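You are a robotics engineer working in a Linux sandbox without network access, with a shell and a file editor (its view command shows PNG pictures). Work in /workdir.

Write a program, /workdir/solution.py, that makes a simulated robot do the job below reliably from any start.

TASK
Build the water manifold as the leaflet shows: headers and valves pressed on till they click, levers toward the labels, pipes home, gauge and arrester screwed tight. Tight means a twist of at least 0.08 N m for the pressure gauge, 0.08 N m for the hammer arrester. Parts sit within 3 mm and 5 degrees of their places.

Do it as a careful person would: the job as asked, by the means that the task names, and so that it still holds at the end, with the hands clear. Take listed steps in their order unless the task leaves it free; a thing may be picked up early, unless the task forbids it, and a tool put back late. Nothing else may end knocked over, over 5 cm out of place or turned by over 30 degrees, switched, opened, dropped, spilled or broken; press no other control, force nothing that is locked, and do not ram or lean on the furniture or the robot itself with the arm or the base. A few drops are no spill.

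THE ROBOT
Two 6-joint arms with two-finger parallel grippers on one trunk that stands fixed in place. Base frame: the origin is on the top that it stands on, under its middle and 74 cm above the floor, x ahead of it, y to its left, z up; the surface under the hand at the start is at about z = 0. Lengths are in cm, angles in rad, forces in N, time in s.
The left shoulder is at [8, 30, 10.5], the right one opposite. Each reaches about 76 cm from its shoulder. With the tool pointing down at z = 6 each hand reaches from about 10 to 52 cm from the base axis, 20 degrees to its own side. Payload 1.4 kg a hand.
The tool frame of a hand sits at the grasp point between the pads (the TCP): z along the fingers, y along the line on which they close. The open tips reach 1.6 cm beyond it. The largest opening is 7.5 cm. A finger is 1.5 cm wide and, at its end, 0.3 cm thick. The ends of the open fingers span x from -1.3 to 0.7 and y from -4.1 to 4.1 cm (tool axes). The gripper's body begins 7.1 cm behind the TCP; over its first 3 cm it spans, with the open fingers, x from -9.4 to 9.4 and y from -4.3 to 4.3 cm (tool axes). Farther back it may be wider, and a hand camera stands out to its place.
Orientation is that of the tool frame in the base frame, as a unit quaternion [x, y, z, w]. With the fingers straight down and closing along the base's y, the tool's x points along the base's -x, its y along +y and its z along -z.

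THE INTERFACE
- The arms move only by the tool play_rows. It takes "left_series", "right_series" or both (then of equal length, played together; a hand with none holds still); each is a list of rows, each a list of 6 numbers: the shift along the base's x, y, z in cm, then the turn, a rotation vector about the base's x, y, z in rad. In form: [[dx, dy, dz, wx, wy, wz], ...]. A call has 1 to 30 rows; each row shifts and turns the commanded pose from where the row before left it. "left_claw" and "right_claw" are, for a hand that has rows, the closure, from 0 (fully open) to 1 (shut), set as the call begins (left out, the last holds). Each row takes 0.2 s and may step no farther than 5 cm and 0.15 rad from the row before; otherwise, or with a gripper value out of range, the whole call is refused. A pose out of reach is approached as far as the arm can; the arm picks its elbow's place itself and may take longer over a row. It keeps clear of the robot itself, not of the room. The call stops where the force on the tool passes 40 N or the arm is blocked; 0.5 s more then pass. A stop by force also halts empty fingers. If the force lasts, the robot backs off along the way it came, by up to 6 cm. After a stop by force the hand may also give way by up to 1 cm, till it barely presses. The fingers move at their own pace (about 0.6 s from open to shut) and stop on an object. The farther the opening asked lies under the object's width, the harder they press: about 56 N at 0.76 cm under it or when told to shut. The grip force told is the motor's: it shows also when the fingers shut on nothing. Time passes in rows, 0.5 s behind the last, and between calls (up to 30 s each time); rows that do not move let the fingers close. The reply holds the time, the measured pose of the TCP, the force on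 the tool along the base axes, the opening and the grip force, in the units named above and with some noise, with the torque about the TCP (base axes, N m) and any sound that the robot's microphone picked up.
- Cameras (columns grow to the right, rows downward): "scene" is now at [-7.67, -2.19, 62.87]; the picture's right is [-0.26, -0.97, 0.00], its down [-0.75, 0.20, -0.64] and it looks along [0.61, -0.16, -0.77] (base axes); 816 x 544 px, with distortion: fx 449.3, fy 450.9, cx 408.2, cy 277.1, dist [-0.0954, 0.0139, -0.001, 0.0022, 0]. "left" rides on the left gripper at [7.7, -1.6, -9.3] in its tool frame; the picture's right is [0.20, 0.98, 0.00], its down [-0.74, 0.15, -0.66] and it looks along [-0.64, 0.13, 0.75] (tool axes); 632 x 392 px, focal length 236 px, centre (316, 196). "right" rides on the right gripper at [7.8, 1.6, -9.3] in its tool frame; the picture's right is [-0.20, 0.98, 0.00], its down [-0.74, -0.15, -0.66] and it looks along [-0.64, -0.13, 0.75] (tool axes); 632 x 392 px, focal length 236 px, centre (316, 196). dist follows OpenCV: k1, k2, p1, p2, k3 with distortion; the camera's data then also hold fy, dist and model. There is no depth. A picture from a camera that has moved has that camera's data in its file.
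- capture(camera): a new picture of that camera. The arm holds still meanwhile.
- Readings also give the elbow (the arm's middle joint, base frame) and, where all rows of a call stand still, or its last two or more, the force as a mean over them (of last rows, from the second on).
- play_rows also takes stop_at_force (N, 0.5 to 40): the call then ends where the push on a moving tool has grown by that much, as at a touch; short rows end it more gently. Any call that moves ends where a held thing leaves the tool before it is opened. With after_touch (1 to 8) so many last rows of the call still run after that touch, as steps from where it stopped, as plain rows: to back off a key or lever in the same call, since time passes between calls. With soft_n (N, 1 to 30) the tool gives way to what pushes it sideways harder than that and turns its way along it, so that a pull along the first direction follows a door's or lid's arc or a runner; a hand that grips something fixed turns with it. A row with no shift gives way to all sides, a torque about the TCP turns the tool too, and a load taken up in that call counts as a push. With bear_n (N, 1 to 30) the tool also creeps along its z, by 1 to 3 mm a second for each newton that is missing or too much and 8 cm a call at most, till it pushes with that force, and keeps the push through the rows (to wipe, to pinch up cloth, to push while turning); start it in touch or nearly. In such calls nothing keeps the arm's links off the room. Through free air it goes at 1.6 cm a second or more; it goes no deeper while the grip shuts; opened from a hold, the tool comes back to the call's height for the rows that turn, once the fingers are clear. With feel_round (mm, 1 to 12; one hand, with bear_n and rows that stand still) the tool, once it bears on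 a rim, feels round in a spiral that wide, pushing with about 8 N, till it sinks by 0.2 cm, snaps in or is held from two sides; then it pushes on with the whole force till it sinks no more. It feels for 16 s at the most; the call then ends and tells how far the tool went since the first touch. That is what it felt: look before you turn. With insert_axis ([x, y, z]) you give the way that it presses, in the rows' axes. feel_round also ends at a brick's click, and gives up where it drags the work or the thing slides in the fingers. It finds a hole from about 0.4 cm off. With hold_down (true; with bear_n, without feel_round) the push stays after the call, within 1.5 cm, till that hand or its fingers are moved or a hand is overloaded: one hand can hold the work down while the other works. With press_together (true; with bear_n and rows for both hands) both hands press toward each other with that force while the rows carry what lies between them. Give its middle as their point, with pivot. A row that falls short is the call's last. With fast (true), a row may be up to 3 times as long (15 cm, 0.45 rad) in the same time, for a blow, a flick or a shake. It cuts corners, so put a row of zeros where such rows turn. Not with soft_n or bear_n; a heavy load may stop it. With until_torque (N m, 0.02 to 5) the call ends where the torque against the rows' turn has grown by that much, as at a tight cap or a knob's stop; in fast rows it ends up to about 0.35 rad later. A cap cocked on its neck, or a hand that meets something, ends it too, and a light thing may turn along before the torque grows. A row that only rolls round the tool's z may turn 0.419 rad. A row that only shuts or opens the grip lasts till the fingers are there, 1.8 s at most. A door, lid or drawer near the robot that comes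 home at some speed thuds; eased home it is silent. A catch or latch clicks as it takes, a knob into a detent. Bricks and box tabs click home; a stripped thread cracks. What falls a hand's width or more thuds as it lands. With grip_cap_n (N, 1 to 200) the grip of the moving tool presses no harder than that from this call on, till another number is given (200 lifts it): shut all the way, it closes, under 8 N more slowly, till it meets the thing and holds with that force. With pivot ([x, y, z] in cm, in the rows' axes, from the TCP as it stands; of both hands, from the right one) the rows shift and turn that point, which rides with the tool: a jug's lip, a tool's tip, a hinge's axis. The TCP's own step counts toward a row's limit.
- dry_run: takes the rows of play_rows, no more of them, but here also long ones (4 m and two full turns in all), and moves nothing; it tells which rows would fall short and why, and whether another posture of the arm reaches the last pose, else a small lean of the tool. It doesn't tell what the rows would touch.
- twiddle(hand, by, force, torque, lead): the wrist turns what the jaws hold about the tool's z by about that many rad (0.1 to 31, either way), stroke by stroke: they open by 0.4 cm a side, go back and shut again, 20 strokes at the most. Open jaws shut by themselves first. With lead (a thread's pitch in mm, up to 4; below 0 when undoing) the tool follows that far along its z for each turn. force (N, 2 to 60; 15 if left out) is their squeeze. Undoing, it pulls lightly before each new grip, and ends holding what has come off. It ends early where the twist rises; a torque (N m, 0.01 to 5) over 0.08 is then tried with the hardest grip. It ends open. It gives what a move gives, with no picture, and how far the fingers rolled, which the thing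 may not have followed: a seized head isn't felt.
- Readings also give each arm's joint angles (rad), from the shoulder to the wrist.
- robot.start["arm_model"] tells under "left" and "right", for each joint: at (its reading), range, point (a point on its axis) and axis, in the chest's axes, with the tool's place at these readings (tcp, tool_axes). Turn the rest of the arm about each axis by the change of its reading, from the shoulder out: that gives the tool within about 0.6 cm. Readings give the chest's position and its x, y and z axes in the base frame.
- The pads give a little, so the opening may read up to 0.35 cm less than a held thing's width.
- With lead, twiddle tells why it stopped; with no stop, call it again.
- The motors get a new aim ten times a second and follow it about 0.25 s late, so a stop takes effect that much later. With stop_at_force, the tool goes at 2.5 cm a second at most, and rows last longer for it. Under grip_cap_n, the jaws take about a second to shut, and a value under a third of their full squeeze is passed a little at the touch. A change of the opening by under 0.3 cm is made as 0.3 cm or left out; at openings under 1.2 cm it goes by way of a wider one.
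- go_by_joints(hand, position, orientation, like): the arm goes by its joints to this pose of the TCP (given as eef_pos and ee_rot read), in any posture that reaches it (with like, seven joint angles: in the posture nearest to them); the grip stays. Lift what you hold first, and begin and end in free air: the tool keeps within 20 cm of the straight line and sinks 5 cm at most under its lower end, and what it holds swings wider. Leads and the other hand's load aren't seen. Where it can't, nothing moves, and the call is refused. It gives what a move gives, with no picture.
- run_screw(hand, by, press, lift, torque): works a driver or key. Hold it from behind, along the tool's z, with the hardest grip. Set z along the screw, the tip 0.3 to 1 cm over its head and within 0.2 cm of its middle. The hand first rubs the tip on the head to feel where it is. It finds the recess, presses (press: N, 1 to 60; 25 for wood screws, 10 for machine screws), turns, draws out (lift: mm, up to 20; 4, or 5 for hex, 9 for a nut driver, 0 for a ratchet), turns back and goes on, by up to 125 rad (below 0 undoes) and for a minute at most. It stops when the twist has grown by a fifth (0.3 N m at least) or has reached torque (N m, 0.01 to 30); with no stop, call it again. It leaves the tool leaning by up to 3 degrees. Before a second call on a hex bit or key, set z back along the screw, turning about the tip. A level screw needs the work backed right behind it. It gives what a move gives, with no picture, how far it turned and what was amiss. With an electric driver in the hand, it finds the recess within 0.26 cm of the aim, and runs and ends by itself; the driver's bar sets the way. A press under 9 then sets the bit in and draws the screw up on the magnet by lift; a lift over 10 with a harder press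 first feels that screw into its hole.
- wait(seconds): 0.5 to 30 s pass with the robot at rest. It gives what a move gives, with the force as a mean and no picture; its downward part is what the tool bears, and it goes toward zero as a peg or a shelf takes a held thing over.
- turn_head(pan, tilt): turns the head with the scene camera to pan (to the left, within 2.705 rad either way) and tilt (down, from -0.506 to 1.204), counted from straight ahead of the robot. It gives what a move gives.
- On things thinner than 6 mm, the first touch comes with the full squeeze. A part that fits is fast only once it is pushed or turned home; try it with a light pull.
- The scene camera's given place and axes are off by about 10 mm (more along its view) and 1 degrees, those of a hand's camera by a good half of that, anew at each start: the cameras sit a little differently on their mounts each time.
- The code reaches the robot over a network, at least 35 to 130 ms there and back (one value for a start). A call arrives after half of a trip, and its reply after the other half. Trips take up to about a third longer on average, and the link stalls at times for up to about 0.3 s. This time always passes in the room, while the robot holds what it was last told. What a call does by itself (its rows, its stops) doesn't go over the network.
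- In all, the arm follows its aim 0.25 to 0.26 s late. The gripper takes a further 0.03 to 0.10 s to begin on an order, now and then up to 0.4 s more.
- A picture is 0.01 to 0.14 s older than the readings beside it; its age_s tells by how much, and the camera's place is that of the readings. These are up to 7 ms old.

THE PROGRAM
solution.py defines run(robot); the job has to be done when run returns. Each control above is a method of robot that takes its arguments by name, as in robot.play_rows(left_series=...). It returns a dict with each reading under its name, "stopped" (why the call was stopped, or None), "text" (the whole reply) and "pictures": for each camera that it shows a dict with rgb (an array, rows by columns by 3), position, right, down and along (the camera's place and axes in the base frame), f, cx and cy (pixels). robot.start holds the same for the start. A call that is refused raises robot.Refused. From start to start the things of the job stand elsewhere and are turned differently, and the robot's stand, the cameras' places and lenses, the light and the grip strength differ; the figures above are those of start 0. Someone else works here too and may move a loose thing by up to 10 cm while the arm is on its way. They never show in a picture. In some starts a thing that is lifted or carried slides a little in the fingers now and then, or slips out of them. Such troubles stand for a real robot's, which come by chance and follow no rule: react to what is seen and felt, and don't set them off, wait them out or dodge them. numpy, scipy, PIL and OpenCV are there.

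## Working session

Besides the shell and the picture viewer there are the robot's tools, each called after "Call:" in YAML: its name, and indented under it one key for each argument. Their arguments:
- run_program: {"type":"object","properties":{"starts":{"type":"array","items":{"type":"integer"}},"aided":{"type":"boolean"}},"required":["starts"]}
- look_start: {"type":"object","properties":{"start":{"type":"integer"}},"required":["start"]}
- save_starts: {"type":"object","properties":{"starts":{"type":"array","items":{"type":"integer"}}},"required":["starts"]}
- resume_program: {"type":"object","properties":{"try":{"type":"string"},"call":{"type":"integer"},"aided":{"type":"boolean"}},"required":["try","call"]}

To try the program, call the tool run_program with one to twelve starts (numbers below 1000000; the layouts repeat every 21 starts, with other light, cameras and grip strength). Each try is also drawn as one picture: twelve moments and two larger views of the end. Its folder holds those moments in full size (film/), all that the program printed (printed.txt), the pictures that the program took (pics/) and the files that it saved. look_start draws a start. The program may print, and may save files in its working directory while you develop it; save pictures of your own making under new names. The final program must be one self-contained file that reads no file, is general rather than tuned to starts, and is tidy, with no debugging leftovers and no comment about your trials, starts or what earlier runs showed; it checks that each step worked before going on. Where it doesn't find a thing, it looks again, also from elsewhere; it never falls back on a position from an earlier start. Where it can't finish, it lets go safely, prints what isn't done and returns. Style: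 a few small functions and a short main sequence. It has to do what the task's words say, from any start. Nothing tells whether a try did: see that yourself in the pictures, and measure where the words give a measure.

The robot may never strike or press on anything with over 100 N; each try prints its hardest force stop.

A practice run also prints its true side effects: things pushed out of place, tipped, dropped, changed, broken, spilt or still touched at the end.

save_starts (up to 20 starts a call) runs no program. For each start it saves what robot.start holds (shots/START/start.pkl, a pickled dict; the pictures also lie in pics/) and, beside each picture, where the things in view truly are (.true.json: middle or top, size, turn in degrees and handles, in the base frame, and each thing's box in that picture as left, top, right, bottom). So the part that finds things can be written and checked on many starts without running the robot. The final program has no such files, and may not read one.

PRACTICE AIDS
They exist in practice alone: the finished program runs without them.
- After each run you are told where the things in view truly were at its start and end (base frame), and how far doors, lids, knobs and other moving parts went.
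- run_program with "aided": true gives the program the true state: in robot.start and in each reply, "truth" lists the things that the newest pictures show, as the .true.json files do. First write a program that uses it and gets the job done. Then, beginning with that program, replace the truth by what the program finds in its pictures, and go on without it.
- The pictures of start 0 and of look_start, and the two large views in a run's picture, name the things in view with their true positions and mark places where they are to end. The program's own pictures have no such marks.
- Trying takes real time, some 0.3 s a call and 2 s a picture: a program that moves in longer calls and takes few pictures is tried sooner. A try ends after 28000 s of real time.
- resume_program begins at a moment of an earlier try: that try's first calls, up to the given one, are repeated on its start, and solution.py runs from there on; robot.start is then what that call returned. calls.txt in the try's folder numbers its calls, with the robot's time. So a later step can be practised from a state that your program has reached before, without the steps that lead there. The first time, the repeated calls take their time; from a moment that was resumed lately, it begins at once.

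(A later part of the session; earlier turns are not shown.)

```bash
cd /workdir; cat src/50_arm.py src/55_seats.py src/60_bench.py
```

```text
# ---------------------------------------------------------------- the arms

OPEN = 7.5
BAND = np.array([0.0075, 0.0186, 0.018, 0.0185, 0.017, 0.0125])  # how far friction lets each joint trail its aim
STIFFNESS = np.array([8000, 8000, 8000, 1000, 1000, 1000])  # N cm a rad
PARKED = {"left": np.array([-0.55, 0.0, 1.75, 1.35, np.pi / 2, 0]), "right": np.array([-1.65, 0.35, 1.4, 1.35, np.pi / 2, 0])}


class Setback(Exception):
    """A step didn't work out."""


class Arm:
    """One arm. Postures q are joint angles as they are read; poses are true ones, as far as they are known."""

    def __init__(self, robot, hand):
        self.robot, self.hand = robot, hand
        self.base, self.bias = HERE, np.zeros(6)
        self.tare = 1.0  # what the arm's own weight adds, in N at the tool; sag is the rest of it, in each joint
        self.hold(None)
        self.clicked, self.shunned = False, []  # shunned are postures in which something went wrong
        self.note(robot.start)
        self.told_mount = self.mount = inv(self.told) @ View(robot.start["pictures"][hand]).T
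        self.relax()

    def listen(self, reply):
        heard = [line for line in reply["text"].splitlines() if line.startswith("heard")]
        self.clicked |= any("snap" in line or "click" in line for line in heard)
        return reply

    def note(self, reply):
        self.reply, self.width = self.listen(reply), reply[self.hand + "_width"]
        self.told = pose(Rotation.from_quat(reply[self.hand + "_ee_rot"]).as_matrix(), reply[self.hand + "_eef_pos"])

    @property
    def q(self):
        return inverse(self.hand, self.told)

    @property
    def pose(self):
        return self.pose_at(self.q)

    def pose_at(self, q):
        return self.base @ forward(self.hand, q + self.bias)

    def posture_for(self, T):
        return inverse(self.hand, inv(self.base) @ T) - self.bias

    def shape(self, q, first_link=0):
        """The arm in a posture as a scene: the hand, what it holds, and the links from first_link on."""
        T, joints = links(self.hand, q + self.bias)
        T, joints = self.base @ T, apply(self.base, [joints[0] - 7 * EZ, *joints])
        load = [(self.held.kind.body, T @ self.held.T)] if self.held else []
        bones = [(body, frame(a, b - a, np.cross(b - a, (1, 2, 0.1)))) for body, a, b in zip(LINKS, joints, joints[1:])]
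        return [(hand_body(round(self.width, 1)), T), *load, *bones[first_link:]]

    def capture(self):
        """A picture from the hand's camera, placed in the tool's frame."""
        view = View(self.listen(self.robot.capture(camera=self.hand))["pictures"][self.hand])
        self.told, view.T = view.T @ inv(self.told_mount), self.mount
        return view

    def lead(self, q, point=(0, 0, 0)):
        """How far its aim must lead each of the soft joints to hold up one newton at a point of the tool's frame."""
        heights = forward(self.hand, q + 1e-4 * np.eye(7, 6))[:, 2] @ np.r_[point, 1]
        return (heights[:6] - heights[6]) / 1e-4 / STIFFNESS

    def band(self, q):
        """How far friction lets the joints trail their aims in a posture; it grows with the load on them."""
        load = 0.17 * self.held.kind.weight * abs(self.lead(q)) if self.held else np.zeros(6)
        return BAND + (0, max(0.0193 * np.sin(q[1]), -0.006) + load[1], load[2], 0, 0, 0)

    def aim_for(self, q, push=0.0):
        """The command that keeps the arm in a posture, bearing its load and pushing down with a force."""
        load = self.held.kind.weight * self.lead(q, self.held.place) if self.held else 0
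        aim = q + load + (self.tare - push) * self.lead(q) + self.sag
        return forward(self.hand, np.clip(aim, Q_LOW + 0.01, Q_HIGH - 0.01))

    def relax(self):
        """Aims the arm afresh at where it is, so that it presses on nothing."""
        self.aim = self.aim_for(self.q)
        try:
            self.note(self.robot.go_by_joints(hand=self.hand, position=self.aim[:3, 3].tolist(),
                                              orientation=Rotation.from_matrix(self.aim[:3, :3]).as_quat().tolist()))
        except self.robot.Refused:
            self.aim = self.told

    def rows(self, rows, **options):
        """Plays rows; returns why they were stopped, if they were."""
        self.note(self.robot.play_rows(**{self.hand + "_series": np.asarray(rows, float).tolist()}, **options))
        return self.reply["stopped"]

    def play(self, postures, push=0.0):
        """Aims at these postures one after the other."""
        aims = [self.aim_for(q, push) for q in postures]
        while aims:
            rows = []
            while aims and len(rows) < 30:
                step = step_between(self.aim, aims[0])
                count = 1 + int(max(norm(step[:3]) / 4.8, norm(step[3:]) / 0.145))
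                rows.append(step / count)
                self.aim = aims.pop(0) if count == 1 else pose(rot(rows[-1][3:]) @ self.aim[:3, :3], self.aim[:3, 3] + rows[-1][:3])
            stopped = self.rows(rows)
            if stopped or "out of reach" in self.reply["text"]:
                self.relax()
            if stopped:
                raise Setback(stopped)

    def follow(self, route, pace=1.0, push=0.0):
        """Goes smoothly through the postures of a route, leading each joint by its friction."""
        route = np.array([self.q, *np.clip(route, Q_LOW + 0.02, Q_HIGH - 0.02)])
        lengths = np.r_[0, np.cumsum(abs(np.diff(route, axis=0) * (1.2, 1.2, 1, 0.8, 0.8, 0.7)).max(1) + 1e-6)]
        count = 3 + int(lengths[-1] / (0.075 * pace))
        at = lengths[-1] * (1 - np.cos(np.pi * np.arange(count + 1) / count)) / 2
        path = np.column_stack([np.interp(at, lengths, joint) for joint in route.T])
        way = np.diff(path, axis=0) / np.diff(at)[:, None] * min(lengths[-1], 0.2)
        self.play([q + 0.95 * self.band(q) * np.tanh(v / 0.006) for q, v in zip(path[1:], way)], push)

    def slide(self, T):
        """Goes to a pose along a straight line, as far as that is within reach."""
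        here = self.pose
        step = step_between(here, T)
        self.follow([self.posture_for(pose(rot(k * step[3:]) @ here[:3, :3], here[:3, 3] + k * step[:3]))
                     for k in (0.2, 0.4, 0.6, 0.8, 1)], 0.6)

    def settle(self, T, free=True, shake=1.5, swings=7, push=0.0):
        """Gets to a near pose exactly: a dying tremble frees the joints from their friction. In free air, what it
        still misses by is put down to the arm's weight."""
        goal = self.posture_for(T)
        if leeway(goal) < -0.05:
            raise Setback("out of reach")
        band = self.band(goal)
        tremble = np.outer(np.linspace(shake, 0.85, swings) * (-1) ** np.arange(swings), 1.15 * band * (1, 1, -1, 1, 1, 1))
        self.play([*(goal + np.repeat(tremble, 2, 0)), goal], push)
        if free:
            miss, lead = goal - self.q, self.lead(goal)
            extra = 0.5 * (miss / band ** 2) @ lead / ((lead / band ** 2) @ lead)
            self.tare = np.clip(self.tare + extra, -1, 3.5)
            self.sag = np.clip(self.sag + 0.7 * miss - extra * lead, -0.04, 0.04)

    def lower(self, T, push=0.0):
        """Goes down to a pose at which it may touch something; returns by how much it misses."""
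        self.slide(backed(T, 0.2))
        for _ in range(3):
            self.settle(T, False, 1.15, 4, push)
            if norm((self.pose - T)[:3, 3]) < 0.2:
                break
        return norm((self.pose - T)[:3, 3])

    def jiggle(self, poses):
        """Goes slowly through near poses, trembling a different way at each, so that a part finds its hole."""
        aims, signs = [], hadamard(8)[:, 1:7]
        for k, q in enumerate(self.posture_for(np.array(poses))):
            aims += 2 * [q + 1.25 * self.band(q) * signs[k // 2 % 8] * (-1) ** k]
        self.play([*aims, q])

    def arrive(self, T, within):
        """Settles at a pose in free air, again if it misses."""
        for _ in range(4):
            self.settle(T, True, 1.2, 4)
            if norm((self.pose - T)[:3, 3]) < within:
                return
        raise Setback("the %s hand doesn't get to its place" % self.hand)

    def hold(self, part, grip=None):
        """Notes what the fingers hold: a Part with its pose in the tool's frame. anchor is that pose before any slip."""
        self.held, self.anchor, self.grip, self.sag = part, part and part.T, grip, np.zeros(6)

    def set_width(self, width, **options):
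        self.rows([np.zeros(6)], **{self.hand + "_claw": float(np.clip(1 - width / OPEN, 0, 1))}, **options)


def backed(T, distance):
    """Tool poses drawn back upward, square to the line on which the fingers close."""
    up, back = EZ - T[..., 2:3, 1] * T[..., :3, 1], np.array(T)
    back[..., :3, 3] += distance * up / norm(up, axis=-1, keepdims=True)
    return back


def calibrate(arm, sightings):
    """Fits the joints' offsets, the arm's stand and its camera's mount to pictures of the plate."""
    def errors(x):
        base, mount = shift(x[6:9]) @ turn(x[9:12], (30, -10, 0)), arm.finger_mount @ shift(x[12:15]) @ turn(x[15:])
        off = [s.weight @ step_between(s.plate, base @ forward(arm.hand, s.q + x[:6]) @ mount @ s.seen) for s in sightings]
        return np.concatenate([x / spread, *off]), base, mount

    spread = np.r_[[0.04] * 6, 1, 1, 0.3, 0.004, 0.004, 0.015, [0.08] * 3, [0.006] * 3]
    x = least_squares(lambda x: errors(x)[0], np.zeros(18), x_scale=spread, loss="soft_l1", f_scale=2).x
    arm.bias, (_, arm.base, arm.mount) = x[:6], errors(x)


# ---------------------------------------------------------------- the job, in the leaflet's order

NUT_SEAT, VALVE_SEAT, PIPE_SEAT = 3.3, 3.38, 8.05
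# How far above its seat each family meets the rim, and under which height it has entered for sure.
ENTRY = {"header": (2.72, 1.4), "gauge": (1.0, 0.7), "arrester": (1.05, 0.72), "valve": (2.25, 1.7), "pipe": (2.1, 1.2)}


def outlet(kind, row, number, height):
    return Part(kind, shift((row, FIRST_OUTLET - PITCH * number, height)))


STEPS = [[outlet(HOT, HOT_ROW, 0, 0), outlet(COLD, COLD_ROW, 0, 0)],
         [Part(ARRESTER, shift((HOT_ROW, FIRST_OUTLET + stud_at(2), NUT_SEAT))),
          Part(GAUGE, shift((COLD_ROW, FIRST_OUTLET + stud_at(4), NUT_SEAT)))],
         [outlet(RED_VALVE, HOT_ROW, k, VALVE_SEAT) for k in range(2)],
         [outlet(BLUE_VALVE, COLD_ROW, k, VALVE_SEAT) for k in range(4)],
         [*(outlet(RED_PIPE, HOT_ROW, k, PIPE_SEAT) for k in range(2)),
          *(outlet(BLUE_PIPE, COLD_ROW, k, PIPE_SEAT) for k in range(3)), outlet(WHITE_PIPE, COLD_ROW, 3, PIPE_SEAT)]]
SEATS = [seat for step in STEPS for seat in step]


# ---------------------------------------------------------------- the bench

KINDS = (COLD, HOT, GAUGE, ARRESTER, BLUE_VALVE, RED_VALVE, BLUE_PIPE, RED_PIPE, WHITE_PIPE)
TABLE = Body([(WOOD, box((0, 58), (-65, 45), (-3, 0)))])


class Bench:
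    """The robot, and what is known of the things before it."""

    def __init__(self, robot):
        self.robot, self.arms = robot, [Arm(robot, hand) for hand in SIDE]
        self.plate, self.built = None, PLATE.body
        self.mounted, self.loose = [], []
        self.looks = []  # the postures and spots of the close looks since the last grip
        self.slack = {}  # nuts that are on their studs but not tight, and how far each has been turned

    def fixed(self):
        return [(body, self.plate) for body in (*FIXTURES, PLATE.body)] + [(p.kind.body, self.plate @ p.T) for p in self.mounted]

    def add(self, part):
        """Notes a part as mounted; its pose is in the plate's frame. Plate and headers are the cameras' landmark."""
        self.mounted.append(part)
        self.built = joined([p for p in self.mounted if p.kind.family == "header"])

    def done(self, seat):
        return seat in self.mounted and seat not in self.slack

    def needs(self, kind):
        return sum(seat.kind is kind and seat not in self.mounted for seat in SEATS)

    def misses(self, kind):
        return sum(part.kind is kind for part in self.loose) < self.needs(kind)

    def before_landmark(self):
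        return [(p.kind.body, self.plate @ p.T) for p in self.mounted if p.kind.family != "header"] + [
            (p.kind.body, p.T) for p in self.loose]

    def things(self, without=None):
        return self.fixed() + [(part.kind.body, part.T) for part in self.loose if part is not without]

    def obstacles(self, arm, without=None):
        """All that an arm may run into."""
        other = self.arms[arm is self.arms[0]]
        return self.things(without) + other.shape(other.q) + TRUNK

    def ground(self, pts):
        """The height of the table, board or plate under points."""
        x, y, _ = abs(apply(inv(self.plate), pts)).T
        return np.select([(x < 10) & (y < 18), (x < 17.5) & (y < 44)], [PLATE_TOP, BOARD_TOP], 0.0)

    def on_table(self, pts):
        x, y, _ = apply(inv(self.plate), pts).T
        return (x > -36) & (x < 36) & (abs(y) < 58)


def joined(parts):
    return Body(PLATE.body.solids + [(colour, apply(p.T, pts)) for p in parts for colour, pts in p.kind.body.solids])


def head_picture(bench):
    return View(bench.robot.capture(camera="scene")["pictures"]["scene"])


def find_plate(bench):
    """Finds the mounting plate, turning the head if need be. It lies level, which the picture is put right by."""
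    for pan in (None, 0.0, -0.6, 0.6):
        if pan is not None:
            bench.robot.turn_head(pan=pan, tilt=0.9)
        view = head_picture(bench).balance([(TABLE, HERE)])
        arms = [piece for arm in bench.arms for piece in arm.shape(arm.q)]
        rough = suspects(view, [PLATE], arms, lambda p: 0 * p[:, 0] + PLATE_TOP - 0.4, lambda p: TABLE.gap(p) < 4, 3)
        for part in sorted((f.part for f in weigh(view, rough, arms)), key=lambda p: -p.match)[:1]:
            seen = fit(view, PLATE.body, part.T, arms, (2, 2, 2, 0.03, 0.03, 0.1))
            if seen.match > 0.6:
                eye = view.T[:3, 3]
                T = turn(np.cross(seen.T[:3, 2], EZ), eye) @ seen.T
                bench.plate = frame(np.r_[T[:2, 3], PLATE_TOP], EZ, T[:3, 0])
                return
    raise Setback("the mounting plate can't be found")


def head_view(bench):
    """A picture from the head, placed by the plate in it, and the arms that are in the way."""
    arms = [piece for arm in bench.arms for piece in arm.shape(arm.q)]
    view = head_picture(bench).balance(bench.fixed() + arms)
    seen = track(view, bench.built, bench.plate, arms + bench.before_landmark(), (1.5, 1.5, 1.5, 0.03, 0.03, 0.03))
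    if seen.match > 0.45:
        view.T = bench.plate @ inv(seen.T) @ view.T
    return view, arms


def hand_view(bench, arm):
    """A picture from a hand, placed by the arm's pose, and the fingers and load that are in the way."""
    view = arm.capture()
    view.T = arm.pose @ arm.mount
    hand = [(finger_body(round(arm.width, 2)), arm.pose)] + arm.shape(arm.q, 4)[1:]
    return view.balance(bench.things() + hand), hand


def update(bench, view, hidden, region, lost=None):
    """Brings the list of loose parts up to date with a picture, within a region. Pipes are looked for in their rack
    and where they were last seen, unless their kind is the lost one."""
    blockers = bench.fixed() + hidden
    racked = [Part(kind, bench.plate @ shift(hole)) for kind in KINDS if kind.family == "pipe" for hole in RACK_HOLES]
    hints = [part for part in bench.loose + racked if in_sight(view, part, blockers) > 0.5]
    unseen = [part for part in bench.loose if part not in hints]
    others = blockers + [(part.kind.body, part.T) for part in unseen]
    kinds = [kind for kind in KINDS if bench.needs(kind) and (kind.family != "pipe" or kind is lost)]
    found = recognise(view, hints + suspects(view, kinds, others, bench.ground, bench.on_table), others)
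    found = [replace(part, T=grounded(bench, view, part)) for part in found if bench.needs(part.kind) and region(part.place)
             and in_sight(view, part, blockers) > 0.4 and not any(overlap(part, other) for other in unseen)]

    def gone(part):
        return region(part.place) and in_sight(view, part, blockers) > 0.7 and (
            norm(part.place - view.T[:3, 3]) < 27 or colour_match(view, part, blockers).agreement < 0.3)

    bench.loose = found + [part for part in bench.loose if not any(overlap(part, new) for new in found) and not gone(part)]
    return found


def grounded(bench, view, part):
    """A part's pose, moved along the line of sight until it touches what it rests on."""
    corners, ray = apply(part.T, part.kind.body.verts), unit(part.place - view.T[:3, 3])
    height = (corners[:, 2] - bench.ground(corners + 0.15 * (part.place - corners))).min()
    return shift(ray * height / max(-ray[2], 0.5)) @ part.T if abs(height) < 0.7 else part.T


def in_sight(view, part, blockers):
    """The share of a part that a picture should show."""
    pts = apply(part.T, core_points(part.kind)[0])
    uv = view.project(pts)
    return np.mean(view.inside(uv) & (view.cast(blockers, uv)[0] > apply(inv(view.T), pts)[:, 2] - 0.5))


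# ---------------------------------------------------------------- getting about

def room(arm, q, obstacles, enough):
    return clearance(arm.shape(q, 3), obstacles, enough)


def raised(arm, q, height):
    """A posture like q with the hand higher up; it draws back and leans out where it has to."""
    T = arm.pose_at(q)
    inward = unit(np.r_[6, -30 * SIDE[arm.hand], T[2, 3]] - T[:3, 3])
    postures = arm.posture_for(np.array([shift(height * EZ + back * inward) @ T for back in range(0, 30, 2)]))
    postures = postures[postures[:, 2] > FORE_BEND + 0.4]
    return np.clip(postures[0], Q_LOW + 0.05, Q_HIGH - 0.05) if len(postures) else q


def shortfall(arm, route, obstacles, limit):
    """By how much a route comes closer to things than it should; near its ends it may come closer."""
    steps = [np.linspace(a, b, 2 + int(abs(b - a).max() / 0.06))[1:] for a, b in zip(route, route[1:])]
    postures, worst = np.vstack(steps), 0.0
    ends = [(q, room(arm, q, obstacles, 2.5)) for q in (route[0], route[-1])]
    for q in postures[np.argsort(abs(np.arange(len(postures)) - len(postures) / 2))]:
        need = min(2.5, *(gap - 0.4 + 7 * abs(q - end).max() for end, gap in ends))
        worst = max(worst, need - room(arm, q, obstacles, need))
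        if worst >= limit:
            break
    return worst


def travel(bench, arm, goal):
    """Takes an arm to a posture along the lowest route that is clear."""
    start, obstacles, best, least = arm.q, bench.obstacles(arm), None, 1.5
    for a, b in ((0, 0), (4, 4), (0, 7), (7, 0), (8, 8), (13, 5), (5, 13), (13, 13), (19, 19), (26, 26)):
        route = [start, raised(arm, start, a) if a else start, raised(arm, goal, b) if b else goal, goal]
        short = shortfall(arm, route, obstacles, least)
        if short < least:
            best, least = route, short
        if least < 0.01:
            break
    arm.shunned.append(goal)
    if best is None:
        raise Setback("no clear way for the %s arm" % arm.hand)
    arm.follow(best[1:])
    if abs(arm.q - goal).max() > 0.06:
        arm.relax()
        arm.follow([goal])
    arm.shunned.pop()


def park(bench, arm):
    if abs(arm.q - PARKED[arm.hand]).max() > 0.1:
        travel(bench, arm, PARKED[arm.hand])


def viewpoints(arm, target, offset):
    """Postures that have a target at an offset in the tool's frame, with how far from upright the camera sees it."""
    leans = [np.zeros(3)] + [tilt * DEG * rot(k * 45 * DEG * EZ)[0] for tilt in (20, 40, 55) for k in range(8)]
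    poses = np.array([pose(rot(lean) @ rot(k * 30 * DEG * EZ) @ DOWN, target) @ inv(shift(offset))
                      for lean in leans for k in range(12)])
    postures, eyes = arm.posture_for(poses), (poses @ arm.mount)[:, :3, 3] - target
    ok = leeway(postures) > 0.1
    return postures[ok], np.arccos(eyes[ok, 2] / norm(eyes[ok], axis=1))


def learn_mount(bench, arm):
    """Finds how the hand's camera really sits, from the open fingers in its picture."""
    view, fingers = arm.capture(), Body(finger_body(round(arm.width, 2)).solids[:6])
    view.balance([(body, inv(arm.pose) @ T) for body, T in bench.fixed()] + [(fingers, HERE)])
    palm = [(Body(finger_body(round(arm.width, 2)).solids[6:]), HERE)]
    fits = [fit(view, fingers, HERE, palm, (1, 1, 1, 0.005, 0.005, 0.005), (16, 10, 6, 4, 3, 2, 2), start=shift(p))
            for p in ((0, 0, 0), (0.6, 0, -0.6), (-0.6, 0, 0.6), (0, 0, -1))]
    best = max(fits, key=lambda f: f.match)
    arm.finger_mount = arm.mount = inv(best.T) @ arm.mount
    return best.match


def learn_arm(bench, arm, count=7):
    """Looks at the plate from several postures to learn where the hand really is."""
    targets = apply(bench.plate, [(-3, y - 5 * SIDE[arm.hand], 0) for y in (-5, 5)])
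    postures = np.vstack([q[slant < 60 * DEG] for q, slant in (viewpoints(arm, p, (-1, 0, 16)) for p in targets)])
    postures = postures[(leeway(postures) > 0.2) & (abs(postures[:, 5]) < 1.6)]
    obstacles, sightings, tried = bench.obstacles(arm), [], []
    while len(sightings) < count:
        if len(tried) > 2 * count or not len(postures):
            raise Setback("the %s hand's camera can't make out the plate" % arm.hand)
        novelty = np.min([norm((postures - q) * (2, 2, 2, 1, 1, 0.5), axis=1) for q in tried], 0) if tried else 0
        k = np.argmax(novelty - 0.15 * norm(postures - arm.q, axis=1))
        goal, postures = postures[k], np.delete(postures, k, 0)
        if room(arm, goal, obstacles, 4.5) < 4.5:
            continue
        tried.append(goal)
        try:
            travel(bench, arm, goal)
        except Setback:
            continue
        view, hand = hand_view(bench, arm)
        others = hand + bench.before_landmark()
        rough = track(view, bench.built, bench.plate, others, (3, 3, 3, 0.1, 0.1, 0.1), 50 if len(sightings) < 3 else 20)
        seen = fit(view, bench.built, rough.T, others, (3, 3, 3, 0.1, 0.1, 0.1), pivot=bench.plate[:3, 3])
        if seen.match > 0.55 and seen.count > 100:
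            doubt = np.linalg.inv(seen.info + 1e-3 * np.eye(6)) + np.diag([0.12] * 3 + [0.006] * 3) ** 2
            sightings.append(SimpleNamespace(q=arm.q, plate=bench.plate, seen=inv(view.T) @ seen.T,
                                             weight=np.linalg.inv(np.linalg.cholesky(doubt))))
            calibrate(arm, sightings)
```

```bash
cd /workdir; cat src/70_plan.py
```

```text
# ---------------------------------------------------------------- choosing grips

LIFT, PLAY = 4.0, 0.3  # how far above a grip the hand starts; the least play between an open finger and a part
SPINS = np.array([turn(k * 30 * DEG * EZ) for k in range(12)])


class Relief:
    """A scene as seen from above: at each level, how far each cell is from anything that reaches higher."""
    CORNER, CELL, SIZE = np.array([-8, -76, -0.15], np.float32), np.float32([0.2, 0.2, 0.15]), np.array([380, 680, 150])

    def __init__(self, scene):
        self.heights = np.zeros(self.SIZE[:2], np.float32)
        for body, T in scene:
            corners = self.cells(apply(T, body.verts))
            patch = tuple(slice(lo, hi + 1) for lo, hi in zip(corners.min(0)[:2], corners.max(0)[:2]))
            xy = self.CORNER[:2] + self.CELL[:2] * (np.moveaxis(np.mgrid[patch], 0, -1).reshape(-1, 2) + 0.5)
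            eye = np.r_[xy.mean(0), 3000]
            far, _ = body.cast(apply(inv(T), eye), (np.c_[xy, 0 * xy[:, 0]] - eye) / 3000 @ T[:3, :3])
            self.heights[patch] = np.maximum(self.heights[patch], (3000 - far).reshape(self.heights[patch].shape))
        levels = self.CORNER[2] + self.CELL[2] * (np.arange(self.SIZE[2]) + 0.2)
        self.free = np.stack([np.float16(np.minimum(cv2.distanceTransform(np.uint8(self.heights < z), cv2.DIST_L2, 5), 50))
                              for z in levels], -1)

    def cells(self, pts):
        return np.clip((np.float32(pts) - self.CORNER) / self.CELL, 0, self.SIZE - 1).astype(np.int32)

    def room(self, pts):
        """How far these points could move sideways before meeting something."""
        return (self.free[tuple(np.moveaxis(self.cells(pts), -1, 0))] - 0.5) * self.CELL[0]


def handles(kind):
    """Where a kind may be gripped: middle, closing line, width, cost, and whether it can be fitted by that grip."""
    def line(bearing):
        return rot(bearing * DEG * EZ)[:, 0]

    if kind.family == "header":
        outlets, middle = (4, -8.6) if kind is COLD else (2, -3.2)
        along = np.arange(0, 1 - PITCH * outlets, -PITCH / 2)
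        return [*(((0, y, 1.6), EX, 2.8, 0.15 * abs(y - middle), abs(y - middle) < 3.5) for y in along),
                *(((0, y, 1.6), EZ, 2.8, 0.5 + 0.15 * abs(y - middle), False) for y in along[1::2]),
                *(((0, y, 4.6), EY, 1.56, 0.5 + 0.15 * abs(y - middle), False) for y in along[::2])]
    if kind.family == "valve":
        return [((0, 0, 5.4), EY, 2.32, 0, True), ((0, 0, 3.4), EZ, 6.8, 2.5, False),
                *(((0, 0, 5.4), line(b), 2.32, 0.5, False) for b in (60, 120)),
                *(((0, 0, z), line(b), 2.32, cost, False) for z, cost in ((0.7, 1.5), (1.5, 0.8)) for b in (13, 50, 90, 130, 167)),
                *(((-0.53, -0.01 * b, z), line(b), 3.42, cost + abs(b) / 20 - 0.5, False) for b in (-25, -10, 10, 25)
                  for z, cost in ((3.0, 0.4), (3.9, 0), (4.9, 0), (5.9, 0.8)))]
    return {"gauge": [((0, 0, 3.5), EY, 5.0, 0, True), ((0, 0, 0.65), EY, 1.95, 0.6, False), ((0, 1.5, 3.5), EZ, 2.2, 1, False)],
            "arrester": [((0, 0, z), EY, 2.48, cost, z > 4) for z, cost in ((3.2, 0.4), (4.8, 0), (6.6, 0.1))],
            "pipe": [((0, 0, z), EY, 1.6, cost, z > 5) for z, cost in ((4, 0.2), (5.6, 0), (7.4, 0.1))]}[kind.family]


@lru_cache(None)
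def hand_points(width):
    """Points all over a hand, closest together at the fingertips."""
    body = hand_body(round(width + 2 * PLAY, 2))
    grid = np.mgrid[-9:9.1:1.8, -5.4:5.5:1.8, -6.5:-15:-1.8].reshape(3, -1).T
    kept = [*body.verts[:48]]
    for p in np.vstack([body.verts, body.wire, grid[body.gap(grid) < 0]]):
        if norm(np.array(kept) - p, axis=1).min() > 0.8 - 0.12 * p[2]:
            kept.append(p)
    return np.float32(np.unique(kept, axis=0))


@dataclass
class Grip:
    """A way to hold a part: the tool's pose in the part's frame, and the handle's middle and width."""
    T: np.ndarray
    middle: tuple
    width: float
    cost: float
    fits: bool


@lru_cache(None)
def grips(kind):
    """All the grips on a kind, in one list for each width."""
    found = {}
    for (middle, line, width, cost, fits), flip, lean, (depth, extra) in product(
            handles(kind), (1, -1), range(-180, 180, 9), ((-0.4, 0), (0.3, 0.3), (0.7, 0.5), (1.05, 1.2))):
        y = flip * line
        z = rot(lean * DEG * y) @ (EX if line is EZ else -EZ)
        T = frame(middle - depth * z, z, np.cross(y, z))
        if kind.body.gap(apply(T, hand_points(width)), 0.2).min() > 0.12:
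            found.setdefault(width, []).append(Grip(T, middle, width, cost + extra, fits and abs(lean) <= 45))
    return list(found.values())


def placed(poses, pts):
    return pts @ np.float32(poses[:, :3, :3].transpose(0, 2, 1)) + np.float32(poses[:, None, :3, 3])


@lru_cache(999)
def handy_grips(kind, group, up):
    """Which grips of a group come from above and slide onto the part freely, when 'up' in its frame points up;
    and which of these wouldn't if the hand were a little off."""
    def free(tools):
        ok = np.arange(len(tools))
        for height in (0.8, 1.7, 2.8, LIFT):
            pts = placed(inv(R) @ backed(tools[ok], height), hand_points(some[0].width))
            ok = ok[kind.body.gap(pts.reshape(-1, 3), 0.2).reshape(pts.shape[:2]).min(1) > 0.1]
        return np.isin(np.arange(len(tools)), ok)

    some, R = grips(kind)[group], inv(frame((0, 0, 0), up, np.array([0.3, 0.5, 0.1])))
    tools = R @ np.array([grip.T for grip in some])
    handy = np.nonzero((tools[:, 2, 2] < -np.cos(64 * DEG)) & (abs(tools[:, 2, 1]) < 0.6))[0]
    handy = handy[free(tools[handy])]
    return handy, ~(free(tools[handy] @ shift(0.5 * EX)) & free(tools[handy] @ shift(-0.5 * EX)))


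def same_poses(part):
    """The poses that a part can't be told apart in."""
    flips = [HERE, turn(np.pi * EX, part.kind.body.mid)] if part.kind.family == "pipe" else [HERE]
    return [part.T @ flip @ spin for flip in flips for spin in (SPINS if part.kind.round else [HERE])]


def resting_places(bench, relief, part, held, count=200):
    """Poses, with their costs, in which a part may be put down: on free and level spots. As a last resort, a held
    part may be let go of just above such a spot, whichever way up it is."""
    spots = apply(bench.plate, [(x, y, 0) for x in (-22, -13.7, -7, -1.5, 4, 10) for y in range(-40, 51, 5)])
    spots[:, 2] = bench.ground(spots)
    costs = 0.15 * np.maximum(8 - relief.room(spots + EZ), 0) + 0.01 * norm(spots - part.place, axis=1)
    costs += 0.02 * norm(spots - apply(bench.plate, (-12, -4, 0)), axis=1)
    rests = [(R, 0, 0.5 * (R is not UPRIGHT)) for R in part.kind.rests if not any(R is shaky for shaky in SHAKY)]
    body, found, used = part.kind.body, [], []
    for k in np.argsort(costs):
        if len(found) < count and sum(norm(spots[k] - spot) < 9 for spot in used) < 2:
            before = len(found)
            for (R, height, extra), spin in product(rests + [(pose(part.T[:3, :3]), 1, 80)] * held, SPINS):
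                T = shift(spots[k]) @ spin @ shift(-np.r_[apply(R, body.mid)[:2], apply(R, body.verts)[:, 2].min() - height]) @ R
                pts = apply(T, body.wire[::7]) * (1, 1, 0) + (spots[k, 2] + 0.3) * EZ
                if relief.room(pts).min() > 1.5 and (bench.ground(pts + 0.1 * (pts - spots[k])) == spots[k, 2]).all():
                    found.append((T, costs[k] + extra))
            used += [spots[k]] * (len(found) > before)
    return found


def elbow_room(arm, postures, hand):
    """How far a hand's points keep from its own upper arm and the stand, as the robot itself reckons it."""
    tools, (shoulder, elbow, *_) = links(arm.hand, postures)
    pts, along = placed(tools, hand), (elbow - shoulder)[:, None] / UPPER
    t = np.clip(((pts - shoulder[:, None]) * along).sum(2), 0, UPPER)
    upper = norm(pts - shoulder[:, None] - t[..., None] * along, axis=2) - np.interp(t, (1, 5), (3.9, 2.8))
    stand = [body.gap(pts.reshape(-1, 3), 0).reshape(t.shape) - 1 for body, _ in TRUNK[1:3]]
    return np.min([upper, *stand], (0, 2))


def grip_costs(arm, relief, tools, width, least_leeway):
    """What each of these tool poses costs an arm, and how much wider than the part the fingers may open there."""
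    cost, slack = np.full(len(tools), np.inf), np.zeros(len(tools))
    at, above = arm.posture_for(tools), arm.posture_for(backed(tools, LIFT))
    spare = np.minimum(leeway(at), leeway(above) + 0.03)
    ok = np.nonzero((spare > least_leeway) & (tools[:, 2, 2] < -np.cos(64 * DEG)) & (abs(tools[:, 2, 1]) < 0.6))[0]
    hand = hand_points(width)
    margin = np.clip(-0.08 * hand[:, 2], 0, 0.7)
    for some in (slice(None, None, 7), slice(None)):
        room = (relief.room(placed(tools[ok], hand[some]) - margin[some, None] * np.float32(EZ)) - margin[some]).min(1)
        ok, room = ok[room > 0.1], room[room > 0.1]
    reach = norm(tools[ok, :2, 3] - (6, -30 * SIDE[arm.hand]), axis=1)
    cramp, near = np.zeros(len(ok)), reach < 25
    cramp[near] = np.maximum(3 - elbow_room(arm, at[ok][near], hand), 0)
    stretch = np.maximum(reach - 50, 0) / 4 + 8 * np.maximum(FORE_BEND + 0.7 - above[ok, 2], 0)
    slack[ok] = 2 * PLAY + np.clip(room - PLAY, 0, 1.4)
    cost[ok] = (5 * np.maximum(0.25 - spare[ok], 0) + stretch + 0.5 * cramp ** 2 + 99 * (cramp > 2.7)
                + 0.7 / np.minimum(room + PLAY, 2) + sum(np.maximum(2 - 4 * norm(above[ok] - q, axis=1), 0) for q in arm.shunned))
    cost += 0.6 * (np.arccos(np.clip(-tools[:, 2, 2], -1, 1)) / (45 * DEG)) ** 2 + 3 * tools[:, 2, 1] ** 2
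    return np.where(cost < 99, cost, np.inf), slack


def plan(bench, part, seat, holder=None):
    """The first move of the best way to get a part to its seat, by as many as three grips; None if there is none.
    With no seat it ends at a resting place. With a holder it begins with that arm's grip, and ends wherever it can."""
    kind, relief = part.kind, Relief(bench.things(part)[1:] + TRUNK)
    starts = [part.T] if holder else same_poses(part)
    ends = same_poses(Part(kind, bench.plate @ seat.T))[:len(SPINS)] if seat else []
    places = [(T, 0) for T in starts] + resting_places(bench, relief, part, bool(holder)) + [(T, 0) for T in ends]
    number = np.arange(len(places))
    is_start, is_end = number < len(starts), number >= len(places) - len(ends)
    groups = [(arm, some, k) for arm in bench.arms for k, some in enumerate(grips(kind))]
    groups += [(holder, [replace(holder.grip, T=inv(holder.held.T))], None)] if holder else []
    ways, tables = [(arm, grip) for arm, some, _ in groups for grip in some], []
    for arm, some, k in groups:
        tools, table = np.array([grip.T for grip in some]), np.full((2, len(places), len(some)), np.inf, np.float32)
        for p, (T, extra) in enumerate(places):
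            handy, snug = ([0], 0) if k is None else handy_grips(kind, k, tuple(T[2, :3].round(2)))
            least = (0.07 if is_start[p] or is_end[p] else 0.15) / (2 if k is None else 1)
            table[:, p, handy] = grip_costs(arm, relief, T @ tools[handy], some[0].width, least)
            table[0, p, handy] += extra / 2 + snug
        tables.append(table)
    cost, slack = np.concatenate(tables, 2)
    cost += [grip.cost / 2 for _, grip in ways]
    cost[np.ix_(is_end, [not grip.fits for _, grip in ways])] = np.inf
    if holder:
        cost[0], cost[0, -1] = np.inf, 0
    moves = cheapest_moves(cost, is_start, np.where(is_end, 0, np.where(is_start | bool(seat and not holder), np.inf, 50)))
    for a, g, b in moves:
        arm, grip = ways[g]
        width, release = np.minimum(grip.width + slack[[a, b], g], OPEN).tolist()
        return SimpleNamespace(arm=arm, grip=grip, start=places[a][0], goal=places[b][0], final=is_end[b], width=width,
                               release=release, cost=cost[a, g], steps=len(moves))


def cheapest_moves(cost, is_start, finish):
    """The cheapest chain of (place, grip, next place); cost has a row for each place, and finish is the cost of ending there."""
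    onward, tables = finish, []
    for _ in range(3):
        by_grip = (cost[np.isfinite(onward)] + onward[np.isfinite(onward), None]).min(0)
        tables.append((onward, by_grip))
        from_place = (cost + by_grip).min(1) + 2
        onward = np.where(is_start, np.inf, np.minimum(finish, from_place))
    place, moves = np.argmin(np.where(is_start, from_place, np.inf)), []
    left = from_place[place] if is_start[place] else np.inf
    while left < finish[place]:
        onward, by_grip = tables.pop()
        grip = np.argmin(cost[place] + by_grip)
        moves.append((place, grip, np.argmin(cost[:, grip] + onward)))
        place = moves[-1][2]
        left = onward[place]
    return moves
```

```bash
cd /workdir; cat src/80_steps.py src/90_main.py
```

```text
# ---------------------------------------------------------------- looking for parts

LOOKOUTS = [(x, y, 0.2) for x, ys in ((-16, (-4, -24, -44)), (7, (-44, -26, -4, 18, 38)), (-16, (38, 18))) for y in ys]


def anywhere(point):
    return True


def take_turn(bench, arm):
    park(bench, bench.arms[arm is bench.arms[0]])


def survey(bench, lost=None):
    for arm in bench.arms:
        park(bench, arm)
    update(bench, *head_view(bench), anywhere, lost)


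def lookout(bench, arm, spot, distance):
    """A posture with a clear sight of a spot, and unlike those tried lately; None if the arm has none."""
    options, obstacles = [], bench.obstacles(arm)
    for extra, offset in ((0, (-1, 0, 0)), (0.3, (-1, 0, 4)), (0.4, (4, 0, -1)), (0.4, (-7, 0, -2)), (0.6, (0, 9, -2)), (0.6, (0, -9, -2))):
        postures, slant = viewpoints(arm, spot, distance * EZ + offset)
        tried = sum(np.maximum(0.8 - norm(postures - q, axis=1), 0) for q in [q for q, _ in bench.looks] + arm.shunned)
        options += zip(extra + slant + tried + 0.2 * norm(postures - arm.q, axis=1), postures)
    screens = [(body, T) for body, T in bench.things() if body.gap(apply(inv(T), [spot]))[0] > 0.5]
    for _, q in sorted(options, key=lambda option: option[0]):
        eye = (arm.pose_at(q) @ arm.mount)[:3, 3]
        if (elbow_room(arm, q[None], hand_points(OPEN)) > 1.5 and room(arm, q, obstacles, 2.5) >= 2.5 and
                all(body.cast(apply(inv(T), eye), (spot - eye)[None] @ T[:3, :3])[0] > 0.95 for body, T in screens)):
            return q


def inspect(bench, spot, lost=None, distance=12):
    """Looks at a spot from close by; from the head, if no hand can."""
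    for arm in bench.arms[::-1 if spot[1] < -3 else 1]:
        take_turn(bench, arm)
        if arm.width < OPEN - 0.3:
            arm.set_width(OPEN)
        goal = lookout(bench, arm, spot, distance)
        if goal is not None:
            bench.looks.append((goal, spot))
            travel(bench, arm, goal)
            for part in update(bench, *hand_view(bench, arm), lambda point: norm((point - spot)[:2]) < distance + 3, lost):
                part.sure &= norm((part.place - spot)[:2]) < 8
            return
    bench.looks.append((arm.q, spot))
    survey(bench, lost)


def search(bench, kinds, near=None):
    """Looks all over the table with the hands' cameras, until no part of these kinds is missing."""
    spots = list(apply(bench.plate, LOOKOUTS))
    if near is not None:
        spots = [near * (1, 1, 0) + 2 * EZ] + sorted(spots, key=lambda spot: norm(spot - near))
    for spot in spots:
        missing = [kind for kind in kinds if bench.misses(kind)]
        if not missing:
            return
        try:
            inspect(bench, spot, missing[0], 17)
        except Setback:
            continue


# ---------------------------------------------------------------- picking up and putting down

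SLIPS = np.array([shift((x, 0, z)) @ turn(a * DEG * EY) for x, z, a in product(
    np.arange(-1.2, 1.3, 0.2), np.arange(-1.2, 1.7, 0.2), range(-21, 22, 3))])


def check_before_grip(bench, arm, part, move):
    """Looks at a part from just above its grip, and corrects its pose."""
    view, hand = hand_view(bench, arm)
    others, handle = bench.things(part) + hand, shift(move.grip.middle)
    seen = track(view, part.kind.body, move.start, others, (0.6, 0.6, 0.4, 0.03, 0.03, 0.1))
    moved = step_between(move.start @ handle, seen.T @ handle)
    LOG("  pre", seen.match, moved[:3], moved[3:] / DEG)
    if seen.match < 0.45 or norm(moved[:3]) > 1.5 or norm(moved[3:]) > 0.25:
        raise Setback("the %s isn't where it was" % part.kind.name)
    part.T = seen.T
    for rival in recognise(view, [replace(part, sure=True)], others)[:1]:
        if rival.kind is not part.kind or norm(step_between(part.T, rival.T)[3:]) > 1:
            bench.loose[bench.loose.index(part)] = replace(rival, T=grounded(bench, view, rival))
            raise Setback("the %s isn't what it seemed" % part.kind.name)


def pick(bench, part, move):
    arm, grip = move.arm, move.grip
    take_turn(bench, arm)
    arm.set_width(move.width)
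    above, part.sure = arm.posture_for(backed(move.start @ grip.T, LIFT)), False
    travel(bench, arm, above)
    arm.shunned.append(above)
    bench.looks.clear()
    check_before_grip(bench, arm, part, move)
    tool = part.T @ grip.T
    arm.arrive(backed(tool, LIFT - 0.5), 0.3)
    try:
        if arm.lower(tool) > 0.6:
            raise Setback("something is in the fingers' way")
        arm.set_width(0)
        if abs(arm.width - grip.width + 0.1) > 0.5:
            raise Setback("the fingers missed the %s" % part.kind.name)
    except Setback:
        let_go(arm, move.width)
        raise
    off = step_between(HERE, inv(arm.pose) @ tool)
    bench.loose.remove(part)
    arm.shunned.pop()
    arm.hold(Part(part.kind, shift(off[:3] * (1, 0, 1)) @ turn(off[4] * EY) @ inv(grip.T)), grip)
    arm.slide(backed(arm.pose, LIFT))


def look_at_load(bench, arm):
    """Sees how the part sits in the fingers now; it may have slid and turned between the pads. Returns the picture."""
    view, hand = hand_view(bench, arm)
    held, camera, fingers, fits = arm.held, view.T, [(hand[0][0], HERE)], []
    view.T = arm.mount
    for pitch in (0, 35, -35, 70, -70):
        guess = turn(pitch * DEG * EY) @ arm.anchor
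        fits += [fit(view, held.kind.body, T, fingers, (0.15, 0.03, 0.15, 0.015, 0.025, 0.03), pivot=np.zeros(3))
                 for T in [guess] + likeliest(view, held.kind.body, guess, fingers, SLIPS)]
        seen = max(fits, key=lambda f: f.match * min(f.count, 40) / 40 + 0.12 * (f is fits[0]))
        if seen.match > 0.45:
            break
    LOG("   load", [round(float(f.match), 2) for f in fits[:4]], len(fits), seen.match, seen.count, err(held.T, seen.T))
    view.T = camera
    if seen.match > 0.3:
        held.T, arm.anchor = seen.T, arm.anchor if seen is fits[0] else seen.T
    return view, [hand[0], arm.shape(arm.q)[1]], seen.match > 0.3


def let_go(arm, width):
    arm.hold(None)
    arm.play([arm.q])
    arm.set_width(width)
    arm.slide(backed(arm.pose, LIFT))


def put_down(bench, arm, move):
    travel(bench, arm, arm.posture_for(backed(move.goal @ move.grip.T, LIFT)))
    *_, sure = look_at_load(bench, arm)
    tool = move.goal @ inv(arm.held.T)
    arm.lower(shift(-0.1 * EZ) @ tool, 1.0)
    bench.loose.append(Part(arm.held.kind, move.goal, sure=sure))
    let_go(arm, move.release)


# ---------------------------------------------------------------- fitting parts

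NUT_GRIPS = {GAUGE: (4.1, OPEN, 25), ARRESTER: (4.0, 5.2, 55)}  # the tool's height, the opening and the squeeze
TIGHT = 0.16  # N m beyond the arm's own friction: twice what is asked


def drift(bench, view, hand):
    """The move from where things are to where the arm, in its present posture, takes them to be."""
    seen = track(view, bench.built, bench.plate, hand + bench.before_landmark(), (0.3, 0.3, 0.3, 0.01, 0.01, 0.01), 12)
    if seen.match < 0.4:
        raise Setback("the plate can't be made out")
    return seen.T @ inv(bench.plate)


def seating_pose(bench, arm, goal):
    """The tool's pose that would bring the held part to goal, going by one picture of both."""
    view, hand, sure = look_at_load(bench, arm)
    if not sure:
        raise Setback("the %s can't be made out in the fingers" % arm.held.kind.name)
    return drift(bench, view, hand) @ goal @ inv(arm.held.T)


def misfit(arm, tool):
    """How far the held part is from where it would be with the tool at a pose."""
    return step_between(tool @ arm.held.T, arm.pose @ arm.held.T)


def line_up(bench, arm, goal):
    """Brings the held part to just above its seat; returns the tool's pose for the seated part."""
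    gate = shift((ENTRY[arm.held.kind.family][0] + 0.5) * EZ)
    tool = seating_pose(bench, arm, goal)
    arm.slide(gate @ tool)
    for k in range(6):
        arm.settle(gate @ tool, True, 1.2, 5)
        tool = seating_pose(bench, arm, goal)
        off = misfit(arm, gate @ tool)
        LOG("  lineup", off[:3], off[3:] / DEG)
        if k and norm(off[:2]) < 0.12 + 0.02 * k and abs(off[2]) < 0.3 and norm(off[3:]) < 1.5 * DEG:
            break
    if norm(off[:2]) > 0.35 or norm(off[3:]) > 4 * DEG:
        raise Setback("the %s can't be lined up" % arm.held.kind.name)
    return tool


def insert(bench, arm, goal):
    """Lowers the held part onto its seat until it has entered, trying a little to each side if it doesn't.
    Returns the tool's pose for the seated part."""
    rim, inside = ENTRY[arm.held.kind.family]
    heights = np.r_[np.linspace(rim + 0.3, rim - 0.6, 12), np.linspace(rim - 0.6, inside - 0.45, 4)]
    for aside in ((0, 0), (0, 0), (0.15, 0), (-0.15, 0), (0, 0.15), (0, -0.15)):
        tool = line_up(bench, arm, goal)
        arm.jiggle([shift((*aside, height)) @ tool for height in heights])
        tool = seating_pose(bench, arm, goal)
        LOG("  down", misfit(arm, tool)[:3], misfit(arm, tool)[3:] / DEG, arm.reply[arm.hand + "_force"])
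        if misfit(arm, tool)[2] < inside:
            return tool
        arm.slide(shift(0.8 * EZ) @ arm.pose)
    raise Setback("the %s didn't go in" % arm.held.kind.name)


def press_home(bench, arm, goal, tool):
    """Presses harder and harder until the held part has clicked, if it is one that does, and shows to be down."""
    silent = arm.held.kind.family == "pipe"
    arm.settle(tool, False, 1.0, 2, 5)
    for push in (10, 15, 20, 24, 28, 32, 35, 38, 41, 44):
        clicked = arm.clicked
        arm.settle(arm.pose, False, 1.0, 2, push)
        LOG("  press", push, misfit(arm, tool)[:3], misfit(arm, tool)[3:] / DEG, arm.reply[arm.hand + "_force"], arm.width)
        if clicked or silent and push > 20:
            arm.play([arm.q])
            height = misfit(arm, seating_pose(bench, arm, goal))[2]
            LOG("  unloaded", height, arm.reply[arm.hand + "_force"])
            if height < (0.5 if silent else 0.25):
                return
    raise Setback("the %s didn't go home" % arm.held.kind.name)


def height_seen(bench, arm, seat):
    """How far above its seat a part shows; infinite if it doesn't show there."""
    view, hand = hand_view(bench, arm)
    T = drift(bench, view, hand) @ bench.plate @ seat.T
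    others = [(body, at) for body, at in bench.things() if norm(at - bench.plate @ seat.T) > 1e-6 or body is not seat.kind.body]
    fits = [fit(view, seat.kind.body, T, others + hand, (0.1, 0.1, 0.5, 0.02, 0.02, 0.05), start=shift(z * EZ) @ T) for z in (0, 0.6, 1.2)]
    seen = max(fits, key=lambda f: f.match)
    LOG("  seen", [round(float(f.match), 2) for f in fits], err(T, seen.T))
    return seen.T[2, 3] - T[2, 3] if seen.match > 0.3 else np.inf


def fit_on(bench, arm, move, seat):
    travel(bench, arm, arm.posture_for(backed(move.goal @ move.grip.T, LIFT)))
    arm.clicked = False
    try:
        tool = insert(bench, arm, move.goal)
        if seat.kind not in NUT_GRIPS:
            press_home(bench, arm, move.goal, tool)
    except Setback:
        arm.play([arm.q])
        if not arm.clicked:
            arm.grip = replace(arm.grip, cost=arm.grip.cost + 6)
            arm.slide(backed(arm.pose, LIFT))
            raise
    let_go(arm, move.release)
    height = height_seen(bench, arm, seat)
    if 0.8 < height < np.inf:
        bench.loose.append(Part(seat.kind, shift(height * EZ) @ bench.plate @ seat.T))
        raise Setback("the %s isn't home" % seat.kind.name)
    bench.add(seat)
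    if seat.kind in NUT_GRIPS:
        bench.slack[seat] = 0.0


def stroke(arm, T, lean):
    """The postures of the longest clockwise turn that an arm can make about a nut, gripping it at T."""
    postures = arm.posture_for(np.array([T @ turn(-a * EZ) @ pose(DOWN) @ turn(lean * EY) for a in np.arange(180) * 0.07]))
    ends = np.r_[-1, np.nonzero(leeway(postures) < 0.05)[0], len(postures)]
    k = np.diff(ends).argmax()
    return postures[ends[k] + 1:ends[k + 1]]


def twists(arm, segments, push):
    """Goes through the segments of a stroke, and gives the torque at the end of each."""
    for segment in segments:
        arm.follow(segment, 0.8, push)
        yield arm.reply[arm.hand + "_torque"][2]


def turn_down(bench, arm, seat, postures):
    """Turns a nut stroke by stroke until it is tight. The grip is such that it slips on a nut that is well tight."""
    _, width, squeeze = NUT_GRIPS[seat.kind]
    segments = np.array_split(postures[1:], 1 + len(postures) // 11)
    go_round(arm, postures, 0)
    idle, firm = list(twists(arm, segments, 0)), 0
    LOG("  idle", idle)
    for _ in range(12):
        go_round(arm, postures, 0)
        arm.set_width(0, grip_cap_n=squeeze)
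        if arm.width < 1.5:
            bench.mounted.remove(seat)
            del bench.slack[seat]
            raise Setback("the %s isn't on its stud" % seat.kind.name)
        for twist, friction, segment in zip(twists(arm, segments, 3.0), idle, segments):
            bench.slack[seat] += 0.07 * len(segment)
            firm = firm + 1 if twist > friction + TIGHT else 0
            LOG("  twist", twist, bench.slack[seat], arm.width)
            if firm == 2:
                return
        arm.play([arm.q])
        arm.set_width(width, grip_cap_n=200)
    raise Setback("the %s doesn't get tight" % seat.kind.name)


def way_in(arm, postures):
    """Tool poses that lead from above a nut, leaning if need be, to one of the postures of its stroke; and to which."""
    for lean, k in product((0, 15, -15, 30, -30, 40, -40), range(len(postures))):
        T = arm.pose_at(postures[k])
        way = np.array([*(backed(T @ turn(lean * DEG * EY), height) for height in (7.5, 4, 0)), T])
        if leeway(arm.posture_for(way[:3])).min() > 0.15:
            return way, k
    raise Setback("the %s hand can't get at the nut" % arm.hand)


def go_round(arm, postures, k):
    """Goes along a stroke to its k-th posture."""
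    now = np.argmin(norm(postures - arm.q, axis=1))
    arm.follow(postures[np.linspace(now, k, abs(now - k) + 1).round().astype(int)], 1.3)


def screw_tight(bench, seat):
    height, width, _ = NUT_GRIPS[seat.kind]
    T = bench.plate @ seat.T @ shift(height * EZ)
    options = [(stroke(arm, T, lean * DEG), arm, abs(lean)) for arm in bench.arms for lean in (0, 8, -8)]
    postures, arm, _ = max(options, key=lambda option: len(option[0]) - 2 * option[2])
    way, k = way_in(arm, postures)
    take_turn(bench, arm)
    arm.set_width(width)
    travel(bench, arm, arm.posture_for(way[0]))
    try:
        for T in way[2:]:
            arm.slide(T)
        turn_down(bench, arm, seat, postures)
    finally:
        arm.play([arm.q])
        arm.set_width(width, grip_cap_n=200)
        go_round(arm, postures, k)
        for T in way[2::-2]:
            arm.slide(T)
    if height_seen(bench, arm, seat) > 0.3 and bench.slack[seat] < 4 * np.pi:
        raise Setback("the %s sticks before it is down" % seat.kind.name)
    del bench.slack[seat]


# ---------------------------------------------------------------- the job

def make_room(bench, part, seat):
    """Picks up the neighbour that keeps the hands from a part, to set it aside."""
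    near = sorted((other for other in bench.loose if other is not part), key=lambda other: norm(other.place - part.place))[:4]
    trial = copy(bench)
    for other in near:
        trial.loose = [p for p in bench.loose if p is not other]
        if plan(trial, part, seat):
            near = [other]
            break
    for other in near:
        move = plan(bench, other, None)
        if move:
            return pick(bench, other, move) if other.sure or seen_enough(bench, other) else inspect(bench, other.place)
    part.sure = False
    raise Setback("the %s can't be gripped" % part.kind.name)


def seen_enough(bench, part):
    return sum(norm(spot - part.place) < 4 for _, spot in bench.looks) >= 3


def fetch(bench, seats):
    """Picks up a part for one of the seats, or does what must come first: finding it, looking closer, making room."""
    missing = [kind for kind in seats if bench.misses(kind)]
    parts = [part for kind in seats for part in sorted(bench.loose[::-1], key=lambda p: not p.sure) if part.kind is kind]
    for part in parts:
        if not (part.sure or seen_enough(bench, part)):
            return inspect(bench, part.place, part.kind if part.kind in missing else None)
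        move = plan(bench, part, seats[part.kind])
        if move:
            return pick(bench, part, move)
    if parts:
        return make_room(bench, parts[0], seats[parts[0].kind])
    survey(bench, missing[0])
    search(bench, missing)


def deliver(bench, arm, seat):
    """Fits the held part or puts it down; if it has slipped out, finds it again."""
    kind, place = arm.held.kind, apply(arm.pose, arm.held.place)
    arm.set_width(0)
    if arm.width < 0.8:
        LOG("DROPPED", place)
        let_go(arm, OPEN)
        return search(bench, [kind], place)
    if not look_at_load(bench, arm)[-1]:
        arm.grip = replace(arm.grip, fits=False)
    move = plan(bench, Part(kind, arm.pose @ arm.held.T), seat, arm)
    if not move:
        arm.shunned.clear()
        raise Setback("no place for the %s" % kind.name)
    return fit_on(bench, arm, move, seat) if move.final else put_down(bench, arm, move)


def advance(bench, step):
    """Does the next thing toward finishing a step of the leaflet; with no step, toward emptying the hands."""
    seats = {}
    for seat in step:
        if seat not in bench.mounted:
            seats.setdefault(seat.kind, seat)
    for arm in bench.arms:
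        if arm.held:
            return deliver(bench, arm, seats.get(arm.held.kind))
    if step:
        return screw_tight(bench, next(iter(bench.slack))) if bench.slack else fetch(bench, seats)


def keep_at(bench, action, finished, tries):
    """Repeats an action, whatever the setbacks, until the work is finished."""
    trouble = "it takes too many tries"
    for _ in range(tries):
        if finished():
            return
        try:
            action()
        except (Setback, bench.robot.Refused) as setback:
            LOG("SETBACK", setback)
            trouble = setback
    if not finished():
        raise Setback(trouble)


def prepare(bench):
    """Finds the plate and the parts, and learns where the hands and their cameras really are."""
    find_plate(bench)
    update(bench, *head_view(bench), anywhere)
    for arm in bench.arms:
        learn_mount(bench, arm)
    survey(bench)
    for arm in bench.arms:
        take_turn(bench, arm)
        learn_arm(bench, arm)
    search(bench, KINDS)


def stand_clear(bench):
    """Puts down whatever is still held, and takes the hands away from the work."""
    def clear():
        return not any(arm.held or abs(arm.q - PARKED[arm.hand]).max() > 0.1 for arm in bench.arms)

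    def withdraw():
        advance(bench, [])
        for arm in bench.arms:
            park(bench, arm)

    keep_at(bench, withdraw, clear, 4)


def run(robot):
    bench = Bench(robot)
    try:
        try:
            prepare(bench)
            for step in STEPS:
                keep_at(bench, lambda: advance(bench, step), lambda: all(map(bench.done, step)), 16 * len(step))
        finally:
            if bench.plate is not None:
                stand_clear(bench)
    except (Setback, robot.Refused) as trouble:
        print("Stopped:", trouble)
    left = [seat.kind.name for seat in SEATS if not bench.done(seat)]
    print("Not done: " + ", ".join(left) if left else "The manifold is built.")
```

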